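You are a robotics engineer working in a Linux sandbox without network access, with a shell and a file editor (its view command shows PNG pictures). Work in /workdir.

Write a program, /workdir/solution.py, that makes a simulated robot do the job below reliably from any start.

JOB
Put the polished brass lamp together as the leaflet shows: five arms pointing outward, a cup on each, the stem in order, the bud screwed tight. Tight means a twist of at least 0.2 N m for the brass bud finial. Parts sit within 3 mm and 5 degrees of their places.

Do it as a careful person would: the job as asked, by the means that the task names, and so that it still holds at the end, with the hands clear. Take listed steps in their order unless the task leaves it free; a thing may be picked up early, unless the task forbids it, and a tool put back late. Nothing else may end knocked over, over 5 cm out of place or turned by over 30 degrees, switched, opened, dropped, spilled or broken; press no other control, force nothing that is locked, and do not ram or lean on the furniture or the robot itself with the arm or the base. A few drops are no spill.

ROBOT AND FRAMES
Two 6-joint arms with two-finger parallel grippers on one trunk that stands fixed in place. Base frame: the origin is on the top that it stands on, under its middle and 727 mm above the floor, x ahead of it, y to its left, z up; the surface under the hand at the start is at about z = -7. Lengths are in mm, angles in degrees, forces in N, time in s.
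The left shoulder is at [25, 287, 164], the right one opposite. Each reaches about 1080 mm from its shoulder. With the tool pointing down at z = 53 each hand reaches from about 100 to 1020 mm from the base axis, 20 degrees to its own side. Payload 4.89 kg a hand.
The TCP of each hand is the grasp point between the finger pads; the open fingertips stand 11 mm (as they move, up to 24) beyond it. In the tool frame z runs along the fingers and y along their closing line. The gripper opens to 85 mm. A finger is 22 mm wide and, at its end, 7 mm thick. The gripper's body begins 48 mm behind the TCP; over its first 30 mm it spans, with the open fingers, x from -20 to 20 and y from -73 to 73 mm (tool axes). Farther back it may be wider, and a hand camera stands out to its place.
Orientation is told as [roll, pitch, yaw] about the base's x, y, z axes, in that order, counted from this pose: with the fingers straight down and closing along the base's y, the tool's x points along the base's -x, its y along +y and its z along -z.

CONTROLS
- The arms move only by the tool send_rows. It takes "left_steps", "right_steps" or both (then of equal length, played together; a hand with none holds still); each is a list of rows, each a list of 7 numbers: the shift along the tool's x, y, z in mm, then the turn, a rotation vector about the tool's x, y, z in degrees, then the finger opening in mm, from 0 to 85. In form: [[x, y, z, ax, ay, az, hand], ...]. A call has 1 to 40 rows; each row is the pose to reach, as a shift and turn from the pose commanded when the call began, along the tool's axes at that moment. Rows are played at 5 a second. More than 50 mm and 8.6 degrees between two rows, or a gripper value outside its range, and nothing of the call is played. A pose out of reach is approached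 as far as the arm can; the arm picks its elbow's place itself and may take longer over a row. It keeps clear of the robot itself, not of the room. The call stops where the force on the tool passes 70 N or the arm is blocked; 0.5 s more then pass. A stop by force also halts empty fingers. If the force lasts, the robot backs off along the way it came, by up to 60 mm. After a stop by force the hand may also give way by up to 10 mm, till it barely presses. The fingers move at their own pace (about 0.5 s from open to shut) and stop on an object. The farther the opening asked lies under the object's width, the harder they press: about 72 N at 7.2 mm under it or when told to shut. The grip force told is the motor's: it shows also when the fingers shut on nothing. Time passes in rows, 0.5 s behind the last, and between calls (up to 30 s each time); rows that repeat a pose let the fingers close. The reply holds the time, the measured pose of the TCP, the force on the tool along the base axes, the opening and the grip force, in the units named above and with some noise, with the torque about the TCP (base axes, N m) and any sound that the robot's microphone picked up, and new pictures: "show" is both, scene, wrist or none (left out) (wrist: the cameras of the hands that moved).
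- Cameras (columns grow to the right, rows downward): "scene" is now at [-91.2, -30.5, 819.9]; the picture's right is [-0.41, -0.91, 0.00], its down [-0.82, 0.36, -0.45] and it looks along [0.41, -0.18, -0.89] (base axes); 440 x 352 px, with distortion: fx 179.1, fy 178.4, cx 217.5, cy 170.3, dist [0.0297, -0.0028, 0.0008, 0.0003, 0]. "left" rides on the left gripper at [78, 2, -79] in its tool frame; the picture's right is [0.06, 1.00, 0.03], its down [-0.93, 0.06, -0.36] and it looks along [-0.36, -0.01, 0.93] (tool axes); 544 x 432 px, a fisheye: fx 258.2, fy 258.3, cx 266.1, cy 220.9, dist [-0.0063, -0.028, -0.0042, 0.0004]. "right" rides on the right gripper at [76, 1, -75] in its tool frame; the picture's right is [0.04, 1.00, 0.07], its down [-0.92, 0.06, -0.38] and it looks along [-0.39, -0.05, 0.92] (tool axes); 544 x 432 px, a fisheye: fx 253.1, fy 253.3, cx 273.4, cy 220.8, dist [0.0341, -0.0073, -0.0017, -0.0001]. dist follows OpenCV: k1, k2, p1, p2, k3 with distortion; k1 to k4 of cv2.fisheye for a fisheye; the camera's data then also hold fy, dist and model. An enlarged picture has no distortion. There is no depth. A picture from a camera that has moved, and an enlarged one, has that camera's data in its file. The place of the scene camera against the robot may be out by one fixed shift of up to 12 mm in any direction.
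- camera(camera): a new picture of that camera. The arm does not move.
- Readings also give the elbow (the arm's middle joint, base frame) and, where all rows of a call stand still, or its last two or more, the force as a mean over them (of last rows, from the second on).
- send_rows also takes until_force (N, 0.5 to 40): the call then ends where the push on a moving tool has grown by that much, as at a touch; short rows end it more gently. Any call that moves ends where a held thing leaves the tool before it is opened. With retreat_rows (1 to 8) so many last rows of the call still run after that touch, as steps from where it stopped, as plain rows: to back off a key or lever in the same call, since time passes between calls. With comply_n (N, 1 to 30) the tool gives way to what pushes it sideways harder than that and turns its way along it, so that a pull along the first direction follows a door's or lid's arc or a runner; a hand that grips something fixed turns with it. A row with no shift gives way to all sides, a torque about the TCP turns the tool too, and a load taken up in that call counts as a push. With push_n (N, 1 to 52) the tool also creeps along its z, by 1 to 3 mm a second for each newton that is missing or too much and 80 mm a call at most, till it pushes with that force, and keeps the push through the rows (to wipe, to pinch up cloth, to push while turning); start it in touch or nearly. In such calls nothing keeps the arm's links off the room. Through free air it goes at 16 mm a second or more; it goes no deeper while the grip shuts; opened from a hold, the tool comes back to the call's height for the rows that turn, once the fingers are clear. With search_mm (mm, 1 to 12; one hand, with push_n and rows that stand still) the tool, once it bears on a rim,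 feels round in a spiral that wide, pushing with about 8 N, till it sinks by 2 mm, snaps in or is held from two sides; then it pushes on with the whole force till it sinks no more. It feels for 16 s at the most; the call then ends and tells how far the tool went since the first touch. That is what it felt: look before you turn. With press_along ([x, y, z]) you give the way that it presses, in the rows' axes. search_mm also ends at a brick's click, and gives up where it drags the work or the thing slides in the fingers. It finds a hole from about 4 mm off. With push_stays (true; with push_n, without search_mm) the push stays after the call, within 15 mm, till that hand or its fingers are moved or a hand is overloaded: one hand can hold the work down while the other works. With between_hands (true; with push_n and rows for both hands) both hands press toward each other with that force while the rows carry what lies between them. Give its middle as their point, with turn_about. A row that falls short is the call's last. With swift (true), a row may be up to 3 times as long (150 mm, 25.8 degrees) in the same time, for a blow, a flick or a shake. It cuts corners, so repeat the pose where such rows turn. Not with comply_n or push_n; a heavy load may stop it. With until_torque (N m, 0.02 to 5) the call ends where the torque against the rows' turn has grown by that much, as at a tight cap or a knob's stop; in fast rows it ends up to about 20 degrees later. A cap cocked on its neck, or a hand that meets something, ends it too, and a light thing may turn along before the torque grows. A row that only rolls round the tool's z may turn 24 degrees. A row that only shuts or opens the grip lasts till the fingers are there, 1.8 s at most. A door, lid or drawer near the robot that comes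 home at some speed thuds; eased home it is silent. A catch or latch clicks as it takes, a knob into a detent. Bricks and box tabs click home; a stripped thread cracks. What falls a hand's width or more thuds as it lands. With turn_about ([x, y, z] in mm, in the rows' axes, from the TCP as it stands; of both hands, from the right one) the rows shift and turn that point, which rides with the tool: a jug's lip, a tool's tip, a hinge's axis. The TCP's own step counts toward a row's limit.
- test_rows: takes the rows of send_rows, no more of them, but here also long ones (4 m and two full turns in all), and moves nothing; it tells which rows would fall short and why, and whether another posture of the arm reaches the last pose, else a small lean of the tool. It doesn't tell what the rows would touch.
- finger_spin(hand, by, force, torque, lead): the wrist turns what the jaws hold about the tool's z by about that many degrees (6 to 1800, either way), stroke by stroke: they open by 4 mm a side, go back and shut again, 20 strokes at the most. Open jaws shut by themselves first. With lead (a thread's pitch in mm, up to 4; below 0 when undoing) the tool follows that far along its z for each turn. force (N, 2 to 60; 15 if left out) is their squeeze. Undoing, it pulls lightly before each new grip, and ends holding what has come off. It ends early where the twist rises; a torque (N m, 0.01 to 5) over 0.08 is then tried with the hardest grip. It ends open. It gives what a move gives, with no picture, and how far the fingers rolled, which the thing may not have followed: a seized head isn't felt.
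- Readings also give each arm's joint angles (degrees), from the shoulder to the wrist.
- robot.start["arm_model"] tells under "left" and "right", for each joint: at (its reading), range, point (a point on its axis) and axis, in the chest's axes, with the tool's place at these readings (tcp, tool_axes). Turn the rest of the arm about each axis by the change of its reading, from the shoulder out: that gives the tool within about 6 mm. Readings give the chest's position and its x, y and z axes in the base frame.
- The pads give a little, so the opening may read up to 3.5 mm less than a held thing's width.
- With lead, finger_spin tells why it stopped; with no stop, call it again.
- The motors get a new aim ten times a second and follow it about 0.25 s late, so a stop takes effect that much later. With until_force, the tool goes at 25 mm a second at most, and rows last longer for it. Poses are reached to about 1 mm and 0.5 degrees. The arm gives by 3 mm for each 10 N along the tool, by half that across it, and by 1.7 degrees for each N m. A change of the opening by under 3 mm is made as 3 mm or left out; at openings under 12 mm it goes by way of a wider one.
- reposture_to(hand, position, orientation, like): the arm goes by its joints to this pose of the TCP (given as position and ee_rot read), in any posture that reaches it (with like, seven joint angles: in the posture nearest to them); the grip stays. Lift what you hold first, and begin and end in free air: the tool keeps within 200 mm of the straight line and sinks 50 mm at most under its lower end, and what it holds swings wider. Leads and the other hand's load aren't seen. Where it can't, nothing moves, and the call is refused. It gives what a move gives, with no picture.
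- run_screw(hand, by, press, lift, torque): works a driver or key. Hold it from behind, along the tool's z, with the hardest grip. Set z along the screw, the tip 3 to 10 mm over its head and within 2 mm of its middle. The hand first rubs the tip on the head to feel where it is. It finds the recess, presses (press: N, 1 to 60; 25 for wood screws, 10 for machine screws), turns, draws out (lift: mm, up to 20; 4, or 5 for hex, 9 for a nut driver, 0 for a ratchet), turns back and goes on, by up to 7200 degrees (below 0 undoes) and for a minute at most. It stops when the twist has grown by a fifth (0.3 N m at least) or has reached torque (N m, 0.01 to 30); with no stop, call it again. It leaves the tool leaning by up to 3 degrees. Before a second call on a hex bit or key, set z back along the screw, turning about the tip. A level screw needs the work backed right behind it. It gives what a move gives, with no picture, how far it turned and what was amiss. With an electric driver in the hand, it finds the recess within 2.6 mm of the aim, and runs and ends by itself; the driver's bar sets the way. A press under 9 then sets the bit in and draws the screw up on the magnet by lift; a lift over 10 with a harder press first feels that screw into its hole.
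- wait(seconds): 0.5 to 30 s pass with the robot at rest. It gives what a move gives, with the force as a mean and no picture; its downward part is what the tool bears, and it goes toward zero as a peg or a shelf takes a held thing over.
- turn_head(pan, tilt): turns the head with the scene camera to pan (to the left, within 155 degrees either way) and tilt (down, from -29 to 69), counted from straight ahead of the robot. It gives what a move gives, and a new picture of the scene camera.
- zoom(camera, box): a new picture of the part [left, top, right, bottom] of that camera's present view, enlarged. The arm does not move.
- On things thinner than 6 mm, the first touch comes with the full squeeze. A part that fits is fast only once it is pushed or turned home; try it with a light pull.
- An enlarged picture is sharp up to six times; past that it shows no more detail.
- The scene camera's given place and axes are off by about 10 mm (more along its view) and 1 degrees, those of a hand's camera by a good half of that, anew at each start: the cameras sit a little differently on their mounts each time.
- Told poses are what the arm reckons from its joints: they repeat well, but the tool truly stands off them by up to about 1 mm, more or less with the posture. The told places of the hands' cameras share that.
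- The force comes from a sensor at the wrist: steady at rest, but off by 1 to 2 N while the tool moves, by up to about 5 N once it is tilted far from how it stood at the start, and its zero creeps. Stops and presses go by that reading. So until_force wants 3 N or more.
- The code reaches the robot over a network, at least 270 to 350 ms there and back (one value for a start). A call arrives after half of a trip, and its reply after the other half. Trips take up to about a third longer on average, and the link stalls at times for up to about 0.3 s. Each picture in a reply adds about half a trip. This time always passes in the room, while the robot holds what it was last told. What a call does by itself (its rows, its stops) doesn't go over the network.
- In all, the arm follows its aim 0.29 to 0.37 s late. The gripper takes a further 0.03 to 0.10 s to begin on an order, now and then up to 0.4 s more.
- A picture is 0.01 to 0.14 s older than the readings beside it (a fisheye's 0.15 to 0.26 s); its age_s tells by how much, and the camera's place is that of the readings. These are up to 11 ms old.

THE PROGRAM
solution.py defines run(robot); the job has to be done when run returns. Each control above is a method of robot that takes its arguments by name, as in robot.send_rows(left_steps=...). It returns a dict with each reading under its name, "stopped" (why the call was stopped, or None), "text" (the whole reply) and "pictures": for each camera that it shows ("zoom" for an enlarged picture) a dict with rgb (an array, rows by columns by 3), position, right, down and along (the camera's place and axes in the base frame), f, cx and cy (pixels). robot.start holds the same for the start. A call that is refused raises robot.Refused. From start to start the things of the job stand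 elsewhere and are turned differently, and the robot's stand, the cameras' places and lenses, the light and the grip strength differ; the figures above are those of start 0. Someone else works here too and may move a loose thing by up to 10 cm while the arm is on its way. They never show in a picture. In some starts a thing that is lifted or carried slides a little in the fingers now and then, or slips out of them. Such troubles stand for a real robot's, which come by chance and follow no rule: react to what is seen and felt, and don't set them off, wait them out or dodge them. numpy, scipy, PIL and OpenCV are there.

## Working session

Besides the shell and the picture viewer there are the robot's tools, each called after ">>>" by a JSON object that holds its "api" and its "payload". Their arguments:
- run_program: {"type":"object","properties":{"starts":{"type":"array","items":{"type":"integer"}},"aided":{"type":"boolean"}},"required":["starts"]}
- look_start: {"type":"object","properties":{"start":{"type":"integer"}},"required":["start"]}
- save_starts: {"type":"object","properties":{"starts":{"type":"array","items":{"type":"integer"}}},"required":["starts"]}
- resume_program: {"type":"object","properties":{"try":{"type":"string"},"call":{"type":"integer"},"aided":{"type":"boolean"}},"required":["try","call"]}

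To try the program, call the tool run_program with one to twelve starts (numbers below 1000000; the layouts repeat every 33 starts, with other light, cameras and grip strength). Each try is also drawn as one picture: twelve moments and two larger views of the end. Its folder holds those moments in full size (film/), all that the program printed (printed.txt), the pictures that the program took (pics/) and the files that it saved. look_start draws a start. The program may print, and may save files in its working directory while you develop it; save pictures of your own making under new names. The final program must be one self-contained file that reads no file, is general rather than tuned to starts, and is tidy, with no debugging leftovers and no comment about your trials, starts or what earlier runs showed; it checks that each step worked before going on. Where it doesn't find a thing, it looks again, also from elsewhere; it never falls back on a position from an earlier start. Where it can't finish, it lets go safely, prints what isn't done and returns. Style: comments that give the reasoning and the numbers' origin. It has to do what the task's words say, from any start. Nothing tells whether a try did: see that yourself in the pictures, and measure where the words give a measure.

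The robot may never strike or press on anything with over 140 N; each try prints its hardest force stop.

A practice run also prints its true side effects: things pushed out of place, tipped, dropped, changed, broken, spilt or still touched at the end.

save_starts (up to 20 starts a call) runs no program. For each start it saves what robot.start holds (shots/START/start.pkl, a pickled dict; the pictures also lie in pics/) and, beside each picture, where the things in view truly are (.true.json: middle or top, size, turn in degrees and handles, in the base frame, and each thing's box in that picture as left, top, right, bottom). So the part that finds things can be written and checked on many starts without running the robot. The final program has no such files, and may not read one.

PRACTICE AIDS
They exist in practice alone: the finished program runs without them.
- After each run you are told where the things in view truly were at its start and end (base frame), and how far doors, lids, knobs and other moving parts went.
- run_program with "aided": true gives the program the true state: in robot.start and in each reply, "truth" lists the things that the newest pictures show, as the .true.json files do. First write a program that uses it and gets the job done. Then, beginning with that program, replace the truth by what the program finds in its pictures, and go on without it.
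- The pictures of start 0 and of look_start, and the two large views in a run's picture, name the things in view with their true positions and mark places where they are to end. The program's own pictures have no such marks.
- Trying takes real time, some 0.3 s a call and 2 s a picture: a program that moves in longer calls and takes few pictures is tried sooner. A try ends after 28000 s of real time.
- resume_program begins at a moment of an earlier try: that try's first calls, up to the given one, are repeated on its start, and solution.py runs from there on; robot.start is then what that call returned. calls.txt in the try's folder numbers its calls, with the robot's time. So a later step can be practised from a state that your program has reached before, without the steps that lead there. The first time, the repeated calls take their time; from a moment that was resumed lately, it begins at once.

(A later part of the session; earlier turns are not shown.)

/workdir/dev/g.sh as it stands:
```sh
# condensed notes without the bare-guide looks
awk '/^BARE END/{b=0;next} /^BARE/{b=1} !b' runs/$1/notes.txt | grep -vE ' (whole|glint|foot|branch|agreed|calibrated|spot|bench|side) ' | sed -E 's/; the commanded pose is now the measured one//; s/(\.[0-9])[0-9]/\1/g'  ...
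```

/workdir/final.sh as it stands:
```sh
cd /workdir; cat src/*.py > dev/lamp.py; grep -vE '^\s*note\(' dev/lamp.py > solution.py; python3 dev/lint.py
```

>>> {"api": "run_program", "payload": {"starts": [16515,16507,16530], "aided": true}}

```text
start 16515: the program ran to its end; ended at 1395 s after 482 calls; force stops 0; side effects: none; picture: runs/056_start16515/film.png
truly, at the start (base frame, mm): branch lamp foot middle [299.0, -200.0, 139.0], turned -106.0 degrees; brass lamp arm middle [211.0, 83.0, 43.0], turned 89.0 degrees; brass lamp arm middle [267.0, 82.0, 43.0], turned 89.0 degrees; brass lamp arm middle [323.0, 81.0, 43.0], turned 89.0 degrees; brass lamp arm middle [379.0, 79.0, 43.0], turned 89.0 degrees; brass lamp arm middle [435.0, 78.0, 43.0], turned 89.0 degrees; small oil cup middle [187.0, 167.0, 19.0], turned -108.0 degrees; small oil cup middle [269.0, 241.0, 19.0], turned -160.0 degrees; small oil cup middle [439.0, 173.0, 19.0], turned 105.0 degrees; small oil cup middle [286.0, -36.0, 19.0], turned 129.0 degrees; small oil cup middle [244.0, -532.0, 19.0], turned -106.0 degrees; brass bell piece middle [441.0, -356.0, 19.0], turned -133.0 degrees; brass ball piece middle [363.0, 216.0, 20.0], turned 119.0 degrees; brass column middle [171.0, -358.0, 32.0], turned 39.0 degrees; large oil bowl middle [307.0, -405.0, 23.0], turned -31.0 degrees; brass collar middle [428.0, -470.0, 14.0], turned -26.0 degrees
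truly, at the end (base frame, mm): branch lamp foot middle [356.0, -190.0, 139.0], turned -106.0 degrees; brass lamp arm middle [353.0, -120.0, 108.0], turned 93.0 degrees; brass lamp arm middle [421.0, -165.0, 108.0], turned 21.0 degrees; brass lamp arm middle [400.0, -244.0, 108.0], turned -52.0 degrees; brass lamp arm middle [318.0, -248.0, 108.0], turned -124.0 degrees; brass lamp arm middle [289.0, -171.0, 108.0], turned 164.0 degrees; small oil cup middle [422.0, -272.0, 134.0], turned -109.0 degrees; small oil cup middle [455.0, -153.0, 134.0], turned -179.0 degrees; small oil cup middle [298.0, -278.0, 134.0], turned -109.0 degrees; small oil cup middle [255.0, -162.0, 134.0], turned 163.0 degrees; small oil cup middle [351.0, -85.0, 134.0], turned -13.0 degrees; brass bell piece middle [356.0, -190.0, 117.0], turned -104.0 degrees; brass ball piece middle [356.0, -190.0, 144.0], turned -110.0 degrees; brass column middle [357.0, -190.0, 184.0], turned 131.0 degrees; large oil bowl middle [357.0, -190.0, 227.0], turned 90.0 degrees; brass collar middle [356.0, -190.0, 252.0], turned 15.0 degrees

start 16507: the program ran to its end; ended at 1324 s after 464 calls; force stops 0; side effects: none; picture: runs/056_start16507/film.png
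truly, at the start (base frame, mm): branch lamp foot middle [244.0, -145.0, 138.0], turned 71.0 degrees; brass lamp arm middle [252.0, 111.0, 42.0], turned 84.0 degrees; brass lamp arm middle [307.0, 105.0, 43.0], turned 84.0 degrees; brass lamp arm middle [363.0, 99.0, 42.0], turned 84.0 degrees; brass lamp arm middle [419.0, 93.0, 42.0], turned 84.0 degrees; brass lamp arm middle [474.0, 87.0, 43.0], turned 84.0 degrees; small oil cup middle [96.0, 174.0, 9.0], turned -57.0 degrees; small oil cup middle [472.0, 169.0, 18.0], turned 138.0 degrees; small oil cup middle [417.0, -169.0, 18.0], turned -10.0 degrees; small oil cup middle [357.0, 10.0, 18.0], turned 141.0 degrees; small oil cup middle [183.0, -356.0, 18.0], turned 35.0 degrees; brass bell piece middle [388.0, 201.0, 18.0], turned 66.0 degrees; brass ball piece middle [415.0, 251.0, 19.0], turned 5.0 degrees; brass column middle [277.0, -290.0, 31.0], turned 70.0 degrees; large oil bowl middle [360.0, -472.0, 22.0], turned 55.0 degrees; brass collar middle [188.0, -281.0, 13.0], turned -147.0 degrees
truly, at the end (base frame, mm): branch lamp foot middle [272.0, -103.0, 138.0], turned 72.0 degrees; brass lamp arm middle [272.0, -173.0, 107.0], turned -90.0 degrees; brass lamp arm middle [206.0, -124.0, 107.0], turned -162.0 degrees; brass lamp arm middle [338.0, -125.0, 107.0], turned -18.0 degrees; brass lamp arm middle [232.0, -47.0, 107.0], turned 126.0 degrees; brass lamp arm middle [314.0, -47.0, 107.0], turned 54.0 degrees; small oil cup middle [271.0, -208.0, 134.0], turned -92.0 degrees; small oil cup middle [172.0, -135.0, 134.0], turned 116.0 degrees; small oil cup middle [211.0, -18.0, 134.0], turned 147.0 degrees; small oil cup middle [334.0, -18.0, 133.0], turned -22.0 degrees; brass bell piece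 middle [272.0, -103.0, 116.0], turned 30.0 degrees; brass ball piece middle [272.0, -103.0, 143.0], turned 136.0 degrees; brass column middle [273.0, -103.0, 183.0], turned 59.0 degrees; large oil bowl middle [273.0, -103.0, 226.0], turned 127.0 degrees; brass collar middle [273.0, -103.0, 251.0], turned -128.0 degrees; brass bud finial middle [272.0, -103.0, 290.0], turned -168.0 degrees

start 16530: the program ran to its end; ended at 1365 s after 490 calls; force stops 0; side effects: none; picture: runs/056_start16530/film.png
truly, at the start (base frame, mm): branch lamp foot middle [224.0, -141.0, 134.0], turned -163.0 degrees; brass lamp arm middle [182.0, 70.0, 38.0], turned 96.0 degrees; brass lamp arm middle [237.0, 76.0, 38.0], turned 98.0 degrees; brass lamp arm middle [293.0, 82.0, 38.0], turned 96.0 degrees; brass lamp arm middle [349.0, 88.0, 38.0], turned 96.0 degrees; brass lamp arm middle [405.0, 94.0, 38.0], turned 96.0 degrees; small oil cup middle [74.0, 187.0, 5.0], turned -25.0 degrees; small oil cup middle [247.0, -504.0, 14.0], turned -80.0 degrees; small oil cup middle [313.0, -28.0, 14.0], turned 2.0 degrees; small oil cup middle [351.0, 184.0, 14.0], turned 116.0 degrees; small oil cup middle [397.0, -169.0, 14.0], turned 178.0 degrees; brass bell piece middle [270.0, 202.0, 14.0], turned -157.0 degrees; brass ball piece middle [334.0, 245.0, 15.0], turned -162.0 degrees; brass column middle [246.0, -384.0, 27.0], turned 124.0 degrees; large oil bowl middle [391.0, -459.0, 18.0], turned 179.0 degrees; brass collar middle [215.0, -281.0, 9.0], turned 127.0 degrees
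truly, at the end (base frame, mm): branch lamp foot middle [297.0, -130.0, 134.0], turned -163.0 degrees; brass lamp arm middle [275.0, -195.0, 102.0], turned -109.0 degrees; brass lamp arm middle [353.0, -171.0, 102.0], turned -37.0 degrees; brass lamp arm middle [228.0, -129.0, 102.0], turned 179.0 degrees; brass lamp arm middle [354.0, -89.0, 102.0], turned 35.0 degrees; brass lamp arm middle [277.0, -63.0, 102.0], turned 107.0 degrees; small oil cup middle [382.0, -193.0, 129.0], turned -61.0 degrees; small oil cup middle [384.0, -69.0, 129.0], turned -4.0 degrees; small oil cup middle [192.0, -129.0, 129.0], turned 52.0 degrees; small oil cup middle [264.0, -229.0, 129.0], turned -162.0 degrees; small oil cup middle [266.0, -28.0, 129.0], turned 6.0 degrees; brass bell piece middle [298.0, -130.0, 112.0], turned 36.0 degrees; brass ball piece middle [298.0, -130.0, 139.0], turned -7.0 degrees; brass column middle [298.0, -130.0, 179.0], turned 56.0 degrees; large oil bowl middle [297.0, -130.0, 221.0], turned -171.0 degrees; brass collar middle [298.0, -130.0, 246.0], turned 91.0 degrees
```

```bash
cd /workdir; for s in 16515 16507 16530; do echo == $s; sh dev/g.sh 056_start$s 130 | grep -A9 "TEST" | grep -vE ' (again|gripped) '; grep -E "Trouble|together|Giving|felt|leant" runs/056_start$s/notes.txt | grep -v TEST; done; sh final.sh | grep -v '^word'; awk 'length>120' solution.py | wc -l; grep -c 'note(' solution.py; cp solution.py pics/final_057.py; rm -rf pics/src_057; cp -r src pics/src_057; diff pics/final_054.py solution.py
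```

```text
== 16515
Trouble: TEST displaced.
66 246s held best=arm [321.9 40.2 116.9 t0.4 h88.6] moved=[-0.0 -0.3 0.1] turn=[-0.0 -0.3 0.0] share=0.77 gap=[12.1]
67 258s peck height=-0.6 entry=17 offset=[0.0 0.0 0.0] F=[-2.1 0.3 7.6] at=[0.2 -0.0]
68 294s lamp best=foot [299.7 -200.4 6.1 t0.0 h20.4] moved=[0.3 -0.2 -0.0] share=0.87 n=571
70 302s lifted F=[4.8 -3.5 -27.8] z=0.036
71 319s refound best=foot [356.7 -189.9 6.1 t0.0 h20.4] moved=[0.1 0.3 0.0] share=0.97
72 319s pick side=left part=arm T=[378.4 49.9 70.3 t152.5 h88.5] out=[0.0 0.0 75.0] cost=318 pitch=-24
The lamp is together.
== 16507
Trouble: TEST displaced.
82 350s held best=arm [247.3 70.1 115.0 t0.2 h84.0] moved=[-0.1 0.2 -0.1] turn=[-0.0 0.0 -0.0] share=0.76 gap=[11.9]
83 362s peck height=-0.62 entry=17 offset=[0.0 0.0 0.0] F=[-2.9 1.1 10.0] at=[0.5 0.0]
84 407s lamp best=foot [244.5 -144.2 5.0 t0.0 h-18.8] moved=[-0.1 0.1 -0.0] share=0.81 n=459
86 415s lifted F=[0.4 0.9 -14.9] z=12
87 428s refound best=foot [272.2 -103.1 5.0 t0.0 h-18.4] moved=[1.4 7.7 0.0] share=0.89
88 428s pick side=left part=arm T=[248.6 80.7 69.3 t150.0 h83.9] out=[0.0 0.0 75.0] cost=344 pitch=-30
Trouble: the fingers shut to 0 mm, which is not the column's width.
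The lamp is together.
== 16530
Trouble: TEST displaced.
135 719s held best=bowl [543.7 -272.3 81.8 t0.1 h-49.9] moved=[-0.0 -0.0 -0.2] turn=[0.1 -0.0 -0.0] share=0.85 gap=[20.1]
136 743s lamp best=foot [224.6 -141.0 1.1 t0.0 h-35.9] moved=[0.1 0.5 0.0] share=0.87 n=329
138 750s lifted F=[-0.8 0.3 -23.3] z=4.4
139 770s refound best=foot [297.1 -129.8 1.1 t0.0 h-35.8] moved=[0.9 -2.3 0.0] share=0.7
140 770s pick side=right part=bowl T=[543.3 -271.9 33.1 t180.0 h-150.0] out=[0.0 0.0 90.0] cost=86.8 pitch=0
143 804s held best=bowl [297.4 -130.7 310.6 t0.4 h-65.5] moved=[-0.2 -0.3 0.1] turn=[0.1 0.2 -0.0] share=0.7 gap=[20.1]
Trouble: the bowl slipped out of the fingers.
Trouble: the bowl slipped out of the fingers.
The lamp is together.
unused top []
unused attrs set()
unused in edges {'eye'}
unused in edges {'eye'}
unused in find_mat {'score'}
unused in move_away {'moved'}
2315 lines
0
0
1981c1981,1982
<         self.fetched = None   # a part in hand that is held as its seat requires
---
>         self.fetched = None       # a part in hand that is held as its seat requires
>         self.site = foot.centre   # where room was last made for the lamp
2052,2053c2053,2054
<         """Moves the bare foot along the mat if it stands so near a shoulder that the arm cannot work round it."""
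<         rig, foot, here = self.rig, self.foot, self.foot.T[:3, 3]
---
>         """Moves the foot along the mat if it stands so near a shoulder that the arm cannot work round it."""
>         rig, here = self.rig, self.foot.T[:3, 3]
2058c2059
<         if elbow_room(here) > ELBOW_ROOM:
---
>         if elbow_room(here) > ELBOW_ROOM or self.STEPS.index(BOWL) in self.parts:   # which covers the rod
2061c2062
<         others = np.vstack([t.skin for t in rig.things if t is not foot]) * (1, 1, 0) + here * UP
---
>         others = np.vstack([t.skin for t in self.loose(*KIT) + [TRUNK]]) * (1, 1, 0) + here * UP
2063c2064,2065
<         spots = [spot for spot in spots if segment_distance(others, here, spot).min() > 80]   # its radius is 68
---
>         lane = min(80, norm(others - here).min() - 1)   # its radius is 68, and it may start close to something
>         spots = [spot for spot in spots if segment_distance(others, here, spot).min() > lane]
2093c2095
<             foot.T, hand.held = pose((hand.T - take.T)[:3, 3] * (1, 1, 0)) @ foot.T, None
---
>             self.move_to(pose((hand.T - take.T)[:3, 3] * (1, 1, 0)) @ foot.T)
2095c2097
<             hand.way_out = pose(take.out) @ hand.aim
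---
>             hand.held, hand.way_out = None, pose(take.out) @ hand.aim
2100a2103,2108
>     def make_room(self):
>         """Sees to it that the lamp can be finished where it stands."""
>         self.give_room()
>         self.clear_round()
>         self.site = self.foot.centre
> 
2249a2258,2260
>             if attempt == 7:   # from here on, it makes do with the room that there is
>                 self.site = self.foot.centre
>             displaced = shape and norm(self.foot.centre - self.site) > 15   # far more than fitting a part drags it
2253c2264
<                     if hand.held and hand.held is not kept:
---
>                     if hand.held and (displaced or hand.held is not kept):
2261a2273,2274
>                 if displaced:
>                     self.make_room()
2269,2270c2282
<         self.persist(self.give_room)
<         self.persist(self.clear_round)
---
>         self.persist(self.make_room)
```

```bash
cd /workdir; grep -H -B1 " lifted " runs/0*/notes.txt | grep -E "gripped|lifted" | sed -E 's#runs/##; s#/notes.txt##' | cut -c1-120 | tail -44; grep -A12 "TEST" runs/056_start16515/notes.txt | cut -c1-160; awk '$2>=290 && $2<=320' runs/056_start16515/calls.txt | tr '\n' ';'
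```

```text
017_start39-59 125s gripped gap=8.1 F=[-0.50 -0.30 0.50] off=[0.47 -0.01 0.21]
017_start39:60 127s lifted F=[-0.20 0.40 -22.10] z=4.89
021_start39-52 140s gripped gap=8.1 F=[-1.10 4.20 0.20] off=[-0.17 0.63 -0.36]
021_start39:53 142s lifted F=[-0.10 0.10 -22.20] z=4.96
034_start72-45 126s gripped gap=7.9 F=[-0.20 -3.90 1.60] off=[0.11 -0.70 0.51]
034_start72:46 128s lifted F=[-0.50 0.90 -34.40] z=1.36
036_start336-42 147s gripped gap=8 F=[-1.10 0.30 4.30] off=[-0.09 0.04 -0.44]
036_start336:43 150s lifted F=[0.40 0.70 -14.80] z=11.3
036_start72-42 123s gripped gap=7.9 F=[-0.10 -2.70 1.30] off=[0.27 -0.78 -0.28]
036_start72:43 125s lifted F=[-0.70 0.00 -32.90] z=1.25
037_start72-49 170s gripped gap=7.9 F=[-0.50 -2.40 0.70] off=[0.39 -0.43 0.25]
037_start72:50 172s lifted F=[-0.30 0.20 -33.40] z=1.1
039_start345-43 179s gripped gap=8.1 F=[-0.20 1.80 0.10] off=[-0.31 0.30 -0.22]
039_start345:44 181s lifted F=[0.30 0.40 -18.30] z=12.6
039_start360-68 221s gripped gap=8 F=[0.40 1.80 2.70] off=[0.62 0.14 0.00]
039_start360:69 223s lifted F=[0.90 1.00 -28.20] z=2.79
041_start378-58 191s gripped gap=8.1 F=[-0.70 1.80 0.30] off=[0.27 -0.14 0.15]
041_start378:59 193s lifted F=[0.80 0.50 -16.70] z=11.9
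041_start393-54 202s gripped gap=8 F=[1.10 -0.60 0.30] off=[-0.44 -0.27 -0.46]
041_start393:55 205s lifted F=[2.40 -1.20 -25.90] z=1.09
047_start6606-63 197s gripped gap=7.9 F=[-0.40 -3.80 1.60] off=[0.43 0.10 0.13]
047_start6606:64 199s lifted F=[-0.60 -0.90 -16.90] z=11.3
047_start6607-51 187s gripped gap=8.1 F=[2.90 -2.00 -0.10] off=[-0.70 -0.04 0.30]
047_start6607:52 189s lifted F=[0.50 0.10 -25.70] z=3.78
047_start6630-49 168s gripped gap=8 F=[2.50 -3.90 1.50] off=[0.09 -0.23 0.06]
047_start6630:50 170s lifted F=[2.00 -2.30 -12.70] z=12.5
055_start16506-54 182s gripped gap=8 F=[0.90 -1.10 0.70] off=[0.13 0.12 -0.10]
055_start16506:55 184s lifted F=[0.10 -0.20 -10.90] z=11.7
056_start16507-85 412s gripped gap=8.1 F=[0.90 0.80 1.00] off=[-0.19 0.46 0.03]
056_start16507:86 415s lifted F=[0.40 0.90 -14.90] z=12
056_start16515-69 300s gripped gap=7.9 F=[2.80 -3.10 0.10] off=[-0.06 -0.16 0.12]
056_start16515:70 302s lifted F=[4.80 -3.50 -27.80] z=0.0136
056_start16530-137 748s gripped gap=8.1 F=[0.10 1.40 1.60] off=[0.22 0.33 0.28]
056_start16530:138 750s lifted F=[-0.80 0.30 -23.30] z=4.46
Trouble: TEST displaced.
65 246s side best=arm [322.4 39.7 118.2 t0.4 h88.6] moved=[0.06 -0.49 1.31] turn=[-0.04 -0.40 0.17] share=0.411 n=154
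66 246s held best=arm [321.9 40.2 116.9 t0.4 h88.6] moved=[-0.03 -0.32 0.19] turn=[-0.08 -0.34 0.09] share=0.707 gap=[12.10]
67 258s peck height=-0.69 entry=17 offset=[0.00 0.00 0.00] F=[-2.10 0.30 7.60] at=[0.24 -0.07]
68 294s lamp best=foot [299.7 -200.4 6.1 t0.0 h20.4] moved=[0.39 -0.24 -0.01] share=0.877 n=571
69 300s gripped gap=7.9 F=[2.80 -3.10 0.10] off=[-0.06 -0.16 0.12]
70 302s lifted F=[4.80 -3.50 -27.80] z=0.0136
71 319s refound best=foot [356.7 -189.9 6.1 t0.0 h20.4] moved=[0.13 0.30 0.00] share=0.907
72 319s pick side=left part=arm T=[378.4 49.9 70.3 t152.5 h88.5] out=[0.00 0.00 75.00] cost=318 pitch=-24
73 325s again best=arm [378.0 39.2 41.3 t4.2 h88.5] moved=[-0.11 -0.05 -0.00] share=0.708 in_view=0.976
74 333s gripped gap=12.1 F=[1.70 -0.50 0.40] off=[0.22 0.64 0.10]
75 353s side best=arm [339.7 -214.8 150.2 t0.5 h-123.4] moved=[-0.38 -0.56 1.25] turn=[-0.15 0.45 -0.17] share=0.665 n=172
76 353s held best=arm [339.4 -213.9 148.9 t0.5 h-123.3] moved=[0.10 0.56 -0.19] turn=[-0.14 0.41 -0.27] share=0.6 gap=[12.10]
99 294.3 s send_rows;100 294.7 s zoom;101 298.0 s send_rows;102 299.6 s send_rows;103 301.8 s send_rows;104 306.1 s send_rows;105 310.9 s send_rows;106 313.7 s send_rows;107 316.6 s send_rows;108 318.9 s send_rows;109 319.2 s zoom;110 320.0 s zoom;
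```

>>> {"api": "run_program", "payload": {"starts": [16500,16502,16539,16508,16509,16513,16514,16517,16521,16523,16526,16531]}}

```text
start 16500: the program ran to its end; ended at 1168 s after 437 calls; force stops 0; side effects: none; picture: runs/057_start16500/film.png
truly, at the start (base frame, mm): branch lamp foot middle [312.0, -113.0, 135.0], turned -118.0 degrees; brass lamp arm middle [189.0, 70.0, 39.0], turned 90.0 degrees; brass lamp arm middle [245.0, 70.0, 39.0], turned 90.0 degrees; brass lamp arm middle [301.0, 69.0, 39.0], turned 90.0 degrees; brass lamp arm middle [357.0, 69.0, 39.0], turned 90.0 degrees; brass lamp arm middle [413.0, 69.0, 39.0], turned 90.0 degrees; small oil cup middle [47.0, 184.0, 6.0], turned -101.0 degrees; small oil cup middle [270.0, 238.0, 15.0], turned -53.0 degrees; small oil cup middle [293.0, 173.0, 15.0], turned -161.0 degrees; small oil cup middle [392.0, 243.0, 15.0], turned -122.0 degrees; small oil cup middle [394.0, 181.0, 15.0], turned -177.0 degrees; brass bell piece middle [163.0, -576.0, 13.0], turned 83.0 degrees; brass ball piece middle [499.0, -265.0, 7.0], turned 95.0 degrees; brass column middle [226.0, -324.0, 28.0], turned -26.0 degrees; large oil bowl middle [364.0, -490.0, 19.0], turned 18.0 degrees; brass collar middle [251.0, -240.0, 10.0], turned 11.0 degrees
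truly, at the end (base frame, mm): branch lamp foot middle [313.0, -113.0, 135.0], turned -118.0 degrees; brass lamp arm middle [326.0, -45.0, 103.0], turned 80.0 degrees; brass lamp arm middle [382.0, -104.0, 103.0], turned 8.0 degrees; brass lamp arm middle [343.0, -176.0, 103.0], turned -64.0 degrees; brass lamp arm middle [263.0, -161.0, 103.0], turned -136.0 degrees; brass lamp arm middle [252.0, -80.0, 103.0], turned 152.0 degrees; small oil cup middle [332.0, -9.0, 130.0], turned 91.0 degrees; small oil cup middle [220.0, -63.0, 130.0], turned -141.0 degrees; small oil cup middle [417.0, -99.0, 130.0], turned 166.0 degrees; small oil cup middle [237.0, -186.0, 130.0], turned -28.0 degrees; small oil cup middle [359.0, -209.0, 130.0], turned -151.0 degrees; brass bell piece middle [313.0, -113.0, 113.0], turned 61.0 degrees; brass ball piece middle [313.0, -113.0, 140.0], turned 133.0 degrees; brass column middle [313.0, -113.0, 180.0], turned 81.0 degrees; large oil bowl middle [313.0, -113.0, 223.0], turned 85.0 degrees; brass collar middle [313.0, -113.0, 248.0], turned -32.0 degrees
Trouble: the fingers shut to 0 mm, which is not the cup's width.
The lamp is together.

start 16502: the program ran to its end; ended at 1169 s after 427 calls; force stops 0; side effects: none; picture: runs/057_start16502/film.png
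truly, at the start (base frame, mm): branch lamp foot middle [325.0, -5.0, 142.0], turned -80.0 degrees; brass lamp arm middle [192.0, 222.0, 46.0], turned 92.0 degrees; brass lamp arm middle [248.0, 224.0, 46.0], turned 92.0 degrees; brass lamp arm middle [304.0, 227.0, 46.0], turned 92.0 degrees; brass lamp arm middle [360.0, 229.0, 46.0], turned 92.0 degrees; brass lamp arm middle [415.0, 231.0, 46.0], turned 92.0 degrees; small oil cup middle [75.0, 297.0, 12.0], turned 157.0 degrees; small oil cup middle [193.0, -368.0, 21.0], turned 28.0 degrees; small oil cup middle [326.0, 403.0, 21.0], turned 21.0 degrees; small oil cup middle [412.0, 386.0, 21.0], turned 26.0 degrees; small oil cup middle [285.0, 304.0, 21.0], turned -112.0 degrees; brass bell piece middle [355.0, 140.0, 21.0], turned 52.0 degrees; brass ball piece middle [206.0, 98.0, 22.0], turned 131.0 degrees; brass column middle [317.0, -259.0, 34.0], turned 131.0 degrees; large oil bowl middle [420.0, -350.0, 25.0], turned -98.0 degrees; brass collar middle [197.0, 1.0, 16.0], turned -13.0 degrees
truly, at the end (base frame, mm): branch lamp foot middle [325.0, -5.0, 142.0], turned -80.0 degrees; brass lamp arm middle [293.0, 56.0, 110.0], turned 118.0 degrees; brass lamp arm middle [257.0, -17.0, 110.0], turned -170.0 degrees; brass lamp arm middle [315.0, -74.0, 110.0], turned -98.0 degrees; brass lamp arm middle [387.0, -36.0, 110.0], turned -26.0 degrees; brass lamp arm middle [373.0, 45.0, 110.0], turned 46.0 degrees; small oil cup middle [276.0, 88.0, 137.0], turned -85.0 degrees; small oil cup middle [398.0, 70.0, 137.0], turned 13.0 degrees; small oil cup middle [420.0, -52.0, 137.0], turned -126.0 degrees; small oil cup middle [310.0, -109.0, 137.0], turned 158.0 degrees; small oil cup middle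 [221.0, -24.0, 137.0], turned 102.0 degrees; brass bell piece middle [325.0, -6.0, 119.0], turned -119.0 degrees; brass ball piece middle [325.0, -5.0, 146.0], turned -76.0 degrees; brass column middle [325.0, -6.0, 186.0], turned 149.0 degrees; large oil bowl middle [325.0, -5.0, 229.0], turned -54.0 degrees; brass collar middle [325.0, -5.0, 254.0], turned 150.0 degrees
The lamp is together.

start 16539: the program ran to its end; ended at 1257 s after 451 calls; force stops 0; side effects: none; picture: runs/057_start16539/film.png
truly, at the start (base frame, mm): branch lamp foot middle [263.0, 510.0, 135.0], turned 79.0 degrees; brass lamp arm middle [311.0, 766.0, 38.0], turned 76.0 degrees; brass lamp arm middle [365.0, 752.0, 39.0], turned 76.0 degrees; brass lamp arm middle [419.0, 739.0, 38.0], turned 76.0 degrees; brass lamp arm middle [474.0, 725.0, 38.0], turned 76.0 degrees; brass lamp arm middle [528.0, 711.0, 39.0], turned 76.0 degrees; small oil cup middle [170.0, 883.0, 6.0], turned 113.0 degrees; small oil cup middle [412.0, 879.0, 15.0], turned -2.0 degrees; small oil cup middle [173.0, 275.0, 15.0], turned -76.0 degrees; small oil cup middle [505.0, 924.0, 8.0], turned 145.0 degrees; small oil cup middle [568.0, 839.0, 15.0], turned -72.0 degrees; brass bell piece middle [271.0, 675.0, 15.0], turned -129.0 degrees; brass ball piece middle [551.0, 555.0, 7.0], turned 62.0 degrees; brass column middle [244.0, 138.0, 28.0], turned -130.0 degrees; large oil bowl middle [357.0, 173.0, 19.0], turned -1.0 degrees; brass collar middle [262.0, 168.0, 10.0], turned 150.0 degrees
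truly, at the end (base frame, mm): branch lamp foot middle [428.0, 459.0, 135.0], turned 79.0 degrees; brass lamp arm middle [462.0, 520.0, 103.0], turned 61.0 degrees; brass lamp arm middle [380.0, 510.0, 103.0], turned 133.0 degrees; brass lamp arm middle [496.0, 446.0, 103.0], turned -11.0 degrees; brass lamp arm middle [437.0, 390.0, 103.0], turned -83.0 degrees; brass lamp arm middle [365.0, 429.0, 103.0], turned -155.0 degrees; small oil cup middle [531.0, 439.0, 130.0], turned 162.0 degrees; small oil cup middle [332.0, 414.0, 130.0], turned -129.0 degrees; small oil cup middle [480.0, 551.0, 130.0], turned 106.0 degrees; small oil cup middle [356.0, 536.0, 130.0], turned 2.0 degrees; small oil cup middle [441.0, 354.0, 130.0], turned -15.0 degrees; brass bell piece middle [428.0, 458.0, 112.0], turned -139.0 degrees; brass ball piece middle [428.0, 459.0, 139.0], turned -129.0 degrees; brass column middle [428.0, 459.0, 179.0], turned -71.0 degrees; large oil bowl middle [428.0, 460.0, 222.0], turned 48.0 degrees; brass collar middle [428.0, 459.0, 247.0], turned -161.0 degrees
The lamp is together.

start 16508: the program ran to its end; ended at 1145 s after 424 calls; force stops 0; side effects: none; picture: runs/057_start16508/film.png
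truly, at the start (base frame, mm): branch lamp foot middle [357.0, -38.0, 137.0], turned -174.0 degrees; brass lamp arm middle [195.0, 92.0, 41.0], turned 102.0 degrees; brass lamp arm middle [250.0, 103.0, 41.0], turned 102.0 degrees; brass lamp arm middle [305.0, 115.0, 41.0], turned 102.0 degrees; brass lamp arm middle [359.0, 126.0, 41.0], turned 102.0 degrees; brass lamp arm middle [414.0, 138.0, 41.0], turned 102.0 degrees; small oil cup middle [48.0, 203.0, 8.0], turned -95.0 degrees; small oil cup middle [417.0, -175.0, 17.0], turned -38.0 degrees; small oil cup middle [355.0, 280.0, 17.0], turned -60.0 degrees; small oil cup middle [368.0, 206.0, 17.0], turned -33.0 degrees; small oil cup middle [199.0, 0.0, 17.0], turned 91.0 degrees; brass bell piece middle [311.0, -439.0, 17.0], turned -16.0 degrees; brass ball piece middle [210.0, 231.0, 18.0], turned 21.0 degrees; brass column middle [343.0, -368.0, 30.0], turned 104.0 degrees; large oil bowl middle [233.0, -275.0, 21.0], turned 157.0 degrees; brass collar middle [409.0, -495.0, 12.0], turned 124.0 degrees
truly, at the end (base frame, mm): branch lamp foot middle [357.0, -38.0, 137.0], turned -174.0 degrees; brass lamp arm middle [349.0, 31.0, 105.0], turned 97.0 degrees; brass lamp arm middle [420.0, -9.0, 105.0], turned 24.0 degrees; brass lamp arm middle [404.0, -89.0, 105.0], turned -48.0 degrees; brass lamp arm middle [323.0, -99.0, 105.0], turned -120.0 degrees; brass lamp arm middle [289.0, -24.0, 105.0], turned 168.0 degrees; small oil cup middle [345.0, 67.0, 132.0], turned -158.0 degrees; small oil cup middle [429.0, -116.0, 132.0], turned 64.0 degrees; small oil cup middle [253.0, -16.0, 132.0], turned 68.0 degrees; small oil cup middle [453.0, 5.0, 132.0], turned 177.0 degrees; small oil cup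 middle [305.0, -130.0, 132.0], turned 31.0 degrees; brass bell piece middle [356.0, -38.0, 115.0], turned -160.0 degrees; brass ball piece middle [356.0, -38.0, 142.0], turned 175.0 degrees; brass column middle [356.0, -38.0, 182.0], turned 149.0 degrees; large oil bowl middle [357.0, -39.0, 224.0], turned 171.0 degrees; brass collar middle [356.0, -39.0, 249.0], turned -162.0 degrees
The lamp is together.

start 16509: the program ran to its end; ended at 1164 s after 417 calls; force stops 0; side effects: none; picture: runs/057_start16509/film.png
truly, at the start (base frame, mm): branch lamp foot middle [361.0, -29.0, 139.0], turned -80.0 degrees; brass lamp arm middle [256.0, 192.0, 44.0], turned 86.0 degrees; brass lamp arm middle [312.0, 188.0, 43.0], turned 86.0 degrees; brass lamp arm middle [368.0, 184.0, 43.0], turned 86.0 degrees; brass lamp arm middle [424.0, 180.0, 43.0], turned 86.0 degrees; brass lamp arm middle [480.0, 176.0, 43.0], turned 86.0 degrees; small oil cup middle [471.0, -75.0, 19.0], turned -77.0 degrees; small oil cup middle [330.0, 332.0, 19.0], turned -51.0 degrees; small oil cup middle [191.0, -325.0, 19.0], turned -117.0 degrees; small oil cup middle [362.0, 79.0, 19.0], turned -64.0 degrees; small oil cup middle [485.0, 259.0, 19.0], turned -175.0 degrees; brass bell piece middle [238.0, 17.0, 19.0], turned -110.0 degrees; brass ball piece middle [276.0, 354.0, 20.0], turned 62.0 degrees; brass column middle [364.0, -376.0, 32.0], turned -76.0 degrees; large oil bowl middle [462.0, -363.0, 23.0], turned -53.0 degrees; brass collar middle [184.0, 116.0, 5.0], turned 161.0 degrees
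truly, at the end (base frame, mm): branch lamp foot middle [361.0, -28.0, 139.0], turned -80.0 degrees; brass lamp arm middle [327.0, 33.0, 108.0], turned 118.0 degrees; brass lamp arm middle [292.0, -40.0, 108.0], turned -170.0 degrees; brass lamp arm middle [351.0, -97.0, 108.0], turned -98.0 degrees; brass lamp arm middle [423.0, -58.0, 107.0], turned -26.0 degrees; brass lamp arm middle [409.0, 22.0, 107.0], turned 46.0 degrees; small oil cup middle [311.0, 65.0, 134.0], turned 161.0 degrees; small oil cup middle [456.0, -74.0, 134.0], turned -147.0 degrees; small oil cup middle [256.0, -47.0, 134.0], turned 73.0 degrees; small oil cup middle [434.0, 48.0, 134.0], turned -100.0 degrees; small oil cup middle [346.0, -133.0, 134.0], turned -173.0 degrees; brass bell piece middle [360.0, -28.0, 117.0], turned 42.0 degrees; brass ball piece middle [360.0, -28.0, 144.0], turned 156.0 degrees; brass column middle [361.0, -28.0, 184.0], turned -24.0 degrees; large oil bowl middle [361.0, -28.0, 227.0], turned -9.0 degrees; brass collar middle [361.0, -28.0, 252.0], turned 156.0 degrees
The lamp is together.

start 16513: the program ran to its end; ended at 1170 s after 430 calls; force stops 0; side effects: none; picture: runs/057_start16513/film.png
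truly, at the start (base frame, mm): branch lamp foot middle [289.0, 57.0, 134.0], turned 9.0 degrees; brass lamp arm middle [256.0, 317.0, 39.0], turned 82.0 degrees; brass lamp arm middle [311.0, 309.0, 39.0], turned 82.0 degrees; brass lamp arm middle [367.0, 301.0, 39.0], turned 82.0 degrees; brass lamp arm middle [422.0, 293.0, 39.0], turned 82.0 degrees; brass lamp arm middle [477.0, 285.0, 39.0], turned 82.0 degrees; small oil cup middle [208.0, 439.0, 7.0], turned -77.0 degrees; small oil cup middle [429.0, 414.0, 14.0], turned -93.0 degrees; small oil cup middle [414.0, 457.0, 14.0], turned -173.0 degrees; small oil cup middle [309.0, 208.0, 14.0], turned 83.0 degrees; small oil cup middle [481.0, 47.0, 14.0], turned -179.0 degrees; brass bell piece middle [159.0, -297.0, 14.0], turned -174.0 degrees; brass ball piece middle [488.0, 393.0, 15.0], turned -56.0 degrees; brass column middle [260.0, -248.0, 27.0], turned 82.0 degrees; large oil bowl middle [416.0, -218.0, 18.0], turned 10.0 degrees; brass collar middle [329.0, -97.0, 9.0], turned -149.0 degrees
truly, at the end (base frame, mm): branch lamp foot middle [288.0, 57.0, 134.0], turned 9.0 degrees; brass lamp arm middle [357.0, 46.0, 102.0], turned -9.0 degrees; brass lamp arm middle [299.0, -12.0, 102.0], turned -81.0 degrees; brass lamp arm middle [227.0, 25.0, 102.0], turned -153.0 degrees; brass lamp arm middle [239.0, 106.0, 102.0], turned 135.0 degrees; brass lamp arm middle [320.0, 119.0, 102.0], turned 63.0 degrees; small oil cup middle [336.0, 151.0, 129.0], turned -87.0 degrees; small oil cup middle [195.0, 9.0, 129.0], turned -156.0 degrees; small oil cup middle [393.0, 41.0, 129.0], turned 117.0 degrees; small oil cup middle [214.0, 131.0, 129.0], turned 151.0 degrees; small oil cup middle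 [305.0, -47.0, 129.0], turned -30.0 degrees; brass bell piece middle [288.0, 57.0, 112.0], turned 65.0 degrees; brass ball piece middle [288.0, 57.0, 139.0], turned -174.0 degrees; large oil bowl middle [289.0, 57.0, 222.0], turned 29.0 degrees; brass collar middle [288.0, 57.0, 247.0], turned -128.0 degrees; brass bud finial middle [288.0, 57.0, 286.0], turned 173.0 degrees
The lamp is together.

start 16514: the program ran to its end; ended at 1275 s after 470 calls; force stops 0; side effects: none; picture: runs/057_start16514/film.png
truly, at the start (base frame, mm): branch lamp foot middle [359.0, -160.0, 139.0], turned -74.0 degrees; brass lamp arm middle [220.0, 62.0, 43.0], turned 98.0 degrees; brass lamp arm middle [276.0, 70.0, 43.0], turned 98.0 degrees; brass lamp arm middle [331.0, 77.0, 43.0], turned 98.0 degrees; brass lamp arm middle [387.0, 85.0, 43.0], turned 98.0 degrees; brass lamp arm middle [442.0, 93.0, 43.0], turned 98.0 degrees; small oil cup middle [104.0, 146.0, 10.0], turned -120.0 degrees; small oil cup middle [158.0, 76.0, 12.0], turned -152.0 degrees; small oil cup middle [317.0, 187.0, 19.0], turned -9.0 degrees; small oil cup middle [381.0, 204.0, 19.0], turned 8.0 degrees; small oil cup middle [450.0, -75.0, 19.0], turned -36.0 degrees; brass bell piece middle [198.0, -447.0, 10.0], turned -147.0 degrees; brass ball piece middle [442.0, 237.0, 20.0], turned -12.0 degrees; brass column middle [371.0, -471.0, 32.0], turned 134.0 degrees; large oil bowl middle [242.0, -330.0, 23.0], turned 65.0 degrees; brass collar middle [369.0, -55.0, 14.0], turned -23.0 degrees
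truly, at the end (base frame, mm): branch lamp foot middle [359.0, -160.0, 139.0], turned -70.0 degrees; brass lamp arm middle [398.0, -102.0, 107.0], turned 56.0 degrees; brass lamp arm middle [426.0, -179.0, 107.0], turned -16.0 degrees; brass lamp arm middle [361.0, -229.0, 107.0], turned -88.0 degrees; brass lamp arm middle [293.0, -183.0, 107.0], turned -160.0 degrees; brass lamp arm middle [316.0, -105.0, 107.0], turned 128.0 degrees; small oil cup middle [260.0, -196.0, 134.0], turned 160.0 degrees; small oil cup middle [294.0, -76.0, 134.0], turned 1.0 degrees; small oil cup middle [461.0, -189.0, 134.0], turned -105.0 degrees; small oil cup middle [362.0, -265.0, 134.0], turned 61.0 degrees; small oil cup middle [418.0, -73.0, 134.0], turned -40.0 degrees; brass bell piece middle [359.0, -159.0, 116.0], turned -78.0 degrees; brass ball piece middle [359.0, -160.0, 143.0], turned -139.0 degrees; brass column middle [358.0, -160.0, 183.0], turned -161.0 degrees; large oil bowl middle [359.0, -159.0, 226.0], turned -167.0 degrees; brass collar middle [359.0, -160.0, 251.0], turned -39.0 degrees
Trouble: the fingers shut to 0 mm, which is not the cup's width.
The lamp is together.

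start 16517: the program ran to its end; ended at 1268 s after 456 calls; force stops 0; side effects: none; picture: runs/057_start16517/film.png
truly, at the start (base frame, mm): branch lamp foot middle [212.0, -35.0, 140.0], turned 3.0 degrees; brass lamp arm middle [181.0, 148.0, 44.0], turned 93.0 degrees; brass lamp arm middle [237.0, 151.0, 44.0], turned 93.0 degrees; brass lamp arm middle [293.0, 154.0, 44.0], turned 93.0 degrees; brass lamp arm middle [349.0, 157.0, 44.0], turned 93.0 degrees; brass lamp arm middle [405.0, 160.0, 44.0], turned 93.0 degrees; small oil cup middle [114.0, 249.0, 13.0], turned 18.0 degrees; small oil cup middle [227.0, 353.0, 13.0], turned -91.0 degrees; small oil cup middle [438.0, -58.0, 19.0], turned -73.0 degrees; small oil cup middle [342.0, 255.0, 19.0], turned 33.0 degrees; small oil cup middle [416.0, 306.0, 19.0], turned 50.0 degrees; brass bell piece middle [183.0, -531.0, 10.0], turned -81.0 degrees; brass ball piece middle [319.0, 334.0, 20.0], turned -40.0 degrees; brass column middle [119.0, -218.0, 12.0], turned 93.0 degrees; large oil bowl middle [379.0, -457.0, 23.0], turned 12.0 degrees; brass collar middle [276.0, -366.0, 14.0], turned 158.0 degrees
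truly, at the end (base frame, mm): branch lamp foot middle [212.0, -36.0, 140.0], turned 3.0 degrees; brass lamp arm middle [216.0, -105.0, 108.0], turned -87.0 degrees; brass lamp arm middle [148.0, -61.0, 108.0], turned -159.0 degrees; brass lamp arm middle [280.0, -53.0, 108.0], turned -15.0 degrees; brass lamp arm middle [169.0, 18.0, 108.0], turned 129.0 degrees; brass lamp arm middle [250.0, 23.0, 108.0], turned 57.0 degrees; small oil cup middle [146.0, 46.0, 135.0], turned 143.0 degrees; small oil cup middle [270.0, 53.0, 135.0], turned 30.0 degrees; small oil cup middle [218.0, -141.0, 135.0], turned 81.0 degrees; small oil cup middle [314.0, -62.0, 135.0], turned -169.0 degrees; small oil cup middle [114.0, -74.0, 135.0], turned 30.0 degrees; brass bell piece middle [212.0, -36.0, 117.0], turned -127.0 degrees; brass ball piece middle [212.0, -36.0, 144.0], turned 56.0 degrees; brass column middle [213.0, -36.0, 184.0], turned -161.0 degrees; large oil bowl middle [212.0, -36.0, 227.0], turned 96.0 degrees; brass collar middle [212.0, -36.0, 252.0], turned 174.0 degrees
Trouble: no free way for the right arm.
The lamp is together.

start 16521: the program ran to its end; ended at 1406 s after 465 calls; force stops 0; side effects: none; picture: runs/057_start16521/film.png
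truly, at the start (base frame, mm): branch lamp foot middle [167.0, 18.0, 141.0], turned -41.0 degrees; brass lamp arm middle [160.0, 176.0, 45.0], turned 96.0 degrees; brass lamp arm middle [215.0, 182.0, 45.0], turned 96.0 degrees; brass lamp arm middle [271.0, 188.0, 45.0], turned 96.0 degrees; brass lamp arm middle [327.0, 194.0, 45.0], turned 96.0 degrees; brass lamp arm middle [382.0, 200.0, 45.0], turned 96.0 degrees; small oil cup middle [128.0, 302.0, 21.0], turned -75.0 degrees; small oil cup middle [177.0, 331.0, 21.0], turned -160.0 degrees; small oil cup middle [277.0, 271.0, 21.0], turned -92.0 degrees; small oil cup middle [305.0, 351.0, 21.0], turned 147.0 degrees; small oil cup middle [365.0, -258.0, 21.0], turned -84.0 degrees; brass bell piece middle [157.0, -284.0, 17.0], turned 159.0 degrees; brass ball piece middle [364.0, 366.0, 22.0], turned 132.0 degrees; brass column middle [453.0, -278.0, 34.0], turned 67.0 degrees; large oil bowl middle [274.0, -317.0, 25.0], turned 18.0 degrees; brass collar middle [199.0, -166.0, 16.0], turned -35.0 degrees
truly, at the end (base frame, mm): branch lamp foot middle [167.0, 18.0, 141.0], turned -41.0 degrees; brass lamp arm middle [203.0, -42.0, 109.0], turned -59.0 degrees; brass lamp arm middle [121.0, -35.0, 109.0], turned -131.0 degrees; brass lamp arm middle [235.0, 33.0, 109.0], turned 13.0 degrees; brass lamp arm middle [103.0, 45.0, 109.0], turned 157.0 degrees; brass lamp arm middle [173.0, 87.0, 109.0], turned 85.0 degrees; small oil cup middle [176.0, 122.0, 136.0], turned 31.0 degrees; small oil cup middle [71.0, 59.0, 136.0], turned -64.0 degrees; small oil cup middle [97.0, -61.0, 136.0], turned -163.0 degrees; small oil cup middle [270.0, 41.0, 136.0], turned -79.0 degrees; small oil cup middle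 [221.0, -73.0, 136.0], turned 27.0 degrees; brass bell piece middle [167.0, 18.0, 119.0], turned 129.0 degrees; brass ball piece middle [167.0, 17.0, 146.0], turned -98.0 degrees; brass column middle [167.0, 18.0, 186.0], turned 140.0 degrees; large oil bowl middle [167.0, 17.0, 229.0], turned 21.0 degrees; brass collar middle [167.0, 17.0, 254.0], turned -12.0 degrees
Trouble: the bell slipped out of the fingers.
Trouble: no free way for the left arm.
Trouble: no free way for the left arm.
Trouble: the bud slipped out of the fingers.
The lamp is together.

start 16523: the program ran to its end; ended at 1383 s after 479 calls; force stops 0; side effects: none; picture: runs/057_start16523/film.png
truly, at the start (base frame, mm): branch lamp foot middle [293.0, 82.0, 141.0], turned 175.0 degrees; brass lamp arm middle [239.0, 322.0, 45.0], turned 82.0 degrees; brass lamp arm middle [294.0, 314.0, 45.0], turned 82.0 degrees; brass lamp arm middle [349.0, 307.0, 45.0], turned 82.0 degrees; brass lamp arm middle [405.0, 299.0, 45.0], turned 83.0 degrees; brass lamp arm middle [460.0, 291.0, 45.0], turned 82.0 degrees; small oil cup middle [167.0, -305.0, 21.0], turned -23.0 degrees; small oil cup middle [358.0, 423.0, 21.0], turned 120.0 degrees; small oil cup middle [250.0, 467.0, 21.0], turned -139.0 degrees; small oil cup middle [164.0, 268.0, 14.0], turned 149.0 degrees; small oil cup middle [348.0, 184.0, 21.0], turned 47.0 degrees; brass bell piece middle [478.0, 369.0, 21.0], turned 20.0 degrees; brass ball piece middle [527.0, -71.0, 13.0], turned -164.0 degrees; brass column middle [158.0, -115.0, 34.0], turned 114.0 degrees; large oil bowl middle [415.0, -217.0, 25.0], turned -127.0 degrees; brass collar middle [327.0, -307.0, 16.0], turned -159.0 degrees
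truly, at the end (base frame, mm): branch lamp foot middle [293.0, 82.0, 141.0], turned 175.0 degrees; brass lamp arm middle [299.0, 151.0, 110.0], turned 85.0 degrees; brass lamp arm middle [329.0, 22.0, 109.0], turned -59.0 degrees; brass lamp arm middle [248.0, 30.0, 110.0], turned -131.0 degrees; brass lamp arm middle [229.0, 109.0, 110.0], turned 157.0 degrees; brass lamp arm middle [361.0, 97.0, 110.0], turned 13.0 degrees; small oil cup middle [302.0, 187.0, 136.0], turned -25.0 degrees; small oil cup middle [348.0, -9.0, 136.0], turned 61.0 degrees; small oil cup middle [396.0, 105.0, 136.0], turned -107.0 degrees; small oil cup middle [224.0, 2.0, 136.0], turned 179.0 degrees; small oil cup middle [196.0, 123.0, 136.0], turned -126.0 degrees; brass bell piece middle [294.0, 82.0, 119.0], turned -28.0 degrees; brass ball piece middle [293.0, 82.0, 146.0], turned -33.0 degrees; brass column middle [293.0, 82.0, 186.0], turned 145.0 degrees; large oil bowl middle [293.0, 82.0, 229.0], turned -114.0 degrees; brass collar middle [294.0, 82.0, 254.0], turned -137.0 degrees
Trouble: the ball slipped out of the fingers.
The lamp is together.

start 16526: the program ran to its end; ended at 1164 s after 424 calls; force stops 0; side effects: none; picture: runs/057_start16526/film.png
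truly, at the start (base frame, mm): branch lamp foot middle [296.0, -141.0, 134.0], turned -131.0 degrees; brass lamp arm middle [163.0, 103.0, 38.0], turned 104.0 degrees; brass lamp arm middle [218.0, 118.0, 37.0], turned 104.0 degrees; brass lamp arm middle [272.0, 131.0, 38.0], turned 104.0 degrees; brass lamp arm middle [326.0, 146.0, 38.0], turned 104.0 degrees; brass lamp arm middle [380.0, 160.0, 38.0], turned 104.0 degrees; small oil cup middle [34.0, 200.0, 4.0], turned -82.0 degrees; small oil cup middle [236.0, 27.0, 13.0], turned 165.0 degrees; small oil cup middle [173.0, 3.0, 13.0], turned -74.0 degrees; small oil cup middle [170.0, 312.0, 7.0], turned -165.0 degrees; small oil cup middle [367.0, 273.0, 13.0], turned 20.0 degrees; brass bell piece middle [211.0, -395.0, 4.0], turned -23.0 degrees; brass ball piece middle [547.0, -94.0, 5.0], turned 169.0 degrees; brass column middle [384.0, -432.0, 26.0], turned 167.0 degrees; large oil bowl middle [522.0, -314.0, 17.0], turned -1.0 degrees; brass collar middle [391.0, -365.0, 8.0], turned 168.0 degrees
truly, at the end (base frame, mm): branch lamp foot middle [296.0, -141.0, 134.0], turned -131.0 degrees; brass lamp arm middle [236.0, -176.0, 102.0], turned -149.0 degrees; brass lamp arm middle [312.0, -209.0, 102.0], turned -77.0 degrees; brass lamp arm middle [365.0, -148.0, 102.0], turned -5.0 degrees; brass lamp arm middle [324.0, -77.0, 102.0], turned 67.0 degrees; brass lamp arm middle [244.0, -95.0, 102.0], turned 139.0 degrees; small oil cup middle [338.0, -44.0, 129.0], turned 175.0 degrees; small oil cup middle [401.0, -152.0, 129.0], turned 79.0 degrees; small oil cup middle [205.0, -194.0, 129.0], turned 86.0 degrees; small oil cup middle [217.0, -72.0, 129.0], turned -96.0 degrees; small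 oil cup middle [320.0, -244.0, 129.0], turned 90.0 degrees; brass bell piece middle [296.0, -141.0, 111.0], turned -110.0 degrees; brass ball piece middle [297.0, -141.0, 138.0], turned 173.0 degrees; brass column middle [296.0, -141.0, 178.0], turned -139.0 degrees; large oil bowl middle [296.0, -141.0, 221.0], turned 34.0 degrees; brass collar middle [297.0, -141.0, 246.0], turned -148.0 degrees
The lamp is together.

start 16531: the program ran to its end; ended at 1293 s after 445 calls; force stops 0; side effects: none; picture: runs/057_start16531/film.png
truly, at the start (base frame, mm): branch lamp foot middle [316.0, -115.0, 137.0], turned -13.0 degrees; brass lamp arm middle [192.0, 109.0, 41.0], turned 101.0 degrees; brass lamp arm middle [247.0, 119.0, 41.0], turned 101.0 degrees; brass lamp arm middle [302.0, 129.0, 41.0], turned 101.0 degrees; brass lamp arm middle [357.0, 139.0, 41.0], turned 101.0 degrees; brass lamp arm middle [412.0, 150.0, 41.0], turned 101.0 degrees; small oil cup middle [61.0, 154.0, 7.0], turned -149.0 degrees; small oil cup middle [228.0, 287.0, 16.0], turned 37.0 degrees; small oil cup middle [156.0, -14.0, 10.0], turned -96.0 degrees; small oil cup middle [310.0, -503.0, 16.0], turned -63.0 degrees; small oil cup middle [281.0, 297.0, 16.0], turned -176.0 degrees; brass bell piece middle [390.0, 310.0, 16.0], turned 135.0 degrees; brass ball piece middle [561.0, -24.0, 8.0], turned -52.0 degrees; brass column middle [509.0, -451.0, 29.0], turned -27.0 degrees; large oil bowl middle [531.0, -367.0, 20.0], turned -171.0 degrees; brass collar middle [389.0, -328.0, 11.0], turned 162.0 degrees
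truly, at the end (base frame, mm): branch lamp foot middle [316.0, -115.0, 137.0], turned -13.0 degrees; brass lamp arm middle [247.0, -121.0, 105.0], turned -175.0 degrees; brass lamp arm middle [300.0, -183.0, 105.0], turned -103.0 degrees; brass lamp arm middle [376.0, -152.0, 105.0], turned -31.0 degrees; brass lamp arm middle [369.0, -70.0, 105.0], turned 41.0 degrees; brass lamp arm middle [290.0, -51.0, 105.0], turned 113.0 degrees; small oil cup middle [396.0, -47.0, 132.0], turned -135.0 degrees; small oil cup middle [407.0, -170.0, 132.0], turned 56.0 degrees; small oil cup middle [276.0, -18.0, 131.0], turned -75.0 degrees; small oil cup middle [211.0, -124.0, 132.0], turned 51.0 degrees; small oil cup middle [291.0, -218.0, 131.0], turned -139.0 degrees; brass bell piece middle [316.0, -116.0, 114.0], turned -46.0 degrees; brass ball piece middle [316.0, -116.0, 141.0], turned -43.0 degrees; brass column middle [316.0, -115.0, 181.0], turned 21.0 degrees; large oil bowl middle [317.0, -115.0, 224.0], turned -132.0 degrees; brass collar middle [317.0, -116.0, 249.0], turned -160.0 degrees
The lamp is together.
```

```bash
cd /workdir; python3 dev/t41.py 054 16507:271,-112,138 16519:336,-98,140 16525:338,-51,141 16621:247,-57,134 16501:235,-19,140 16503:315,-147,136 16505:252,-73,135 16506:372,459,135 16511:484,484,140 16512:214,-69,140 16515:357,-191,139 16530:297,-127,134 | grep -c zoom; cp pics/m0.png pics/m2.png; python3 dev/t41.py 057 16500:313,-113,135 16502:325,-5,142 16539:428,459,135 16508:357,-38,137 16509:361,-28,139 16513:288,57,134 16514:359,-160,139 16517:212,-36,140 16521:167,18,141 16523:293,82,141 16526:296,-141,134 16531:316,-115,137 | grep -c zoom; python3 -c "
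import cv2,numpy as np
cv2.imwrite('pics/m0.png',cv2.resize(np.vstack([cv2.imread('pics/m0.png'),cv2.imread('pics/m2.png')]),None,fx=.8,fy=.8,interpolation=cv2.INTER_AREA))"; cmp solution.py runs/057_start16531/solution.py && echo same; grep -nE "open\(|pickle|note\(|truth|TEST" solution.py; grep -nE "^(import|from) " solution.py
```

```text
12
12
same
12:import collections
13:import contextlib
14:import itertools
15:from functools import cached_property, lru_cache, partial
17:import cv2
18:import numpy as np
19:from scipy import ndimage
20:from scipy.linalg import block_diag
21:from scipy.spatial.distance import cdist
22:from scipy.spatial.transform import Rotation
```

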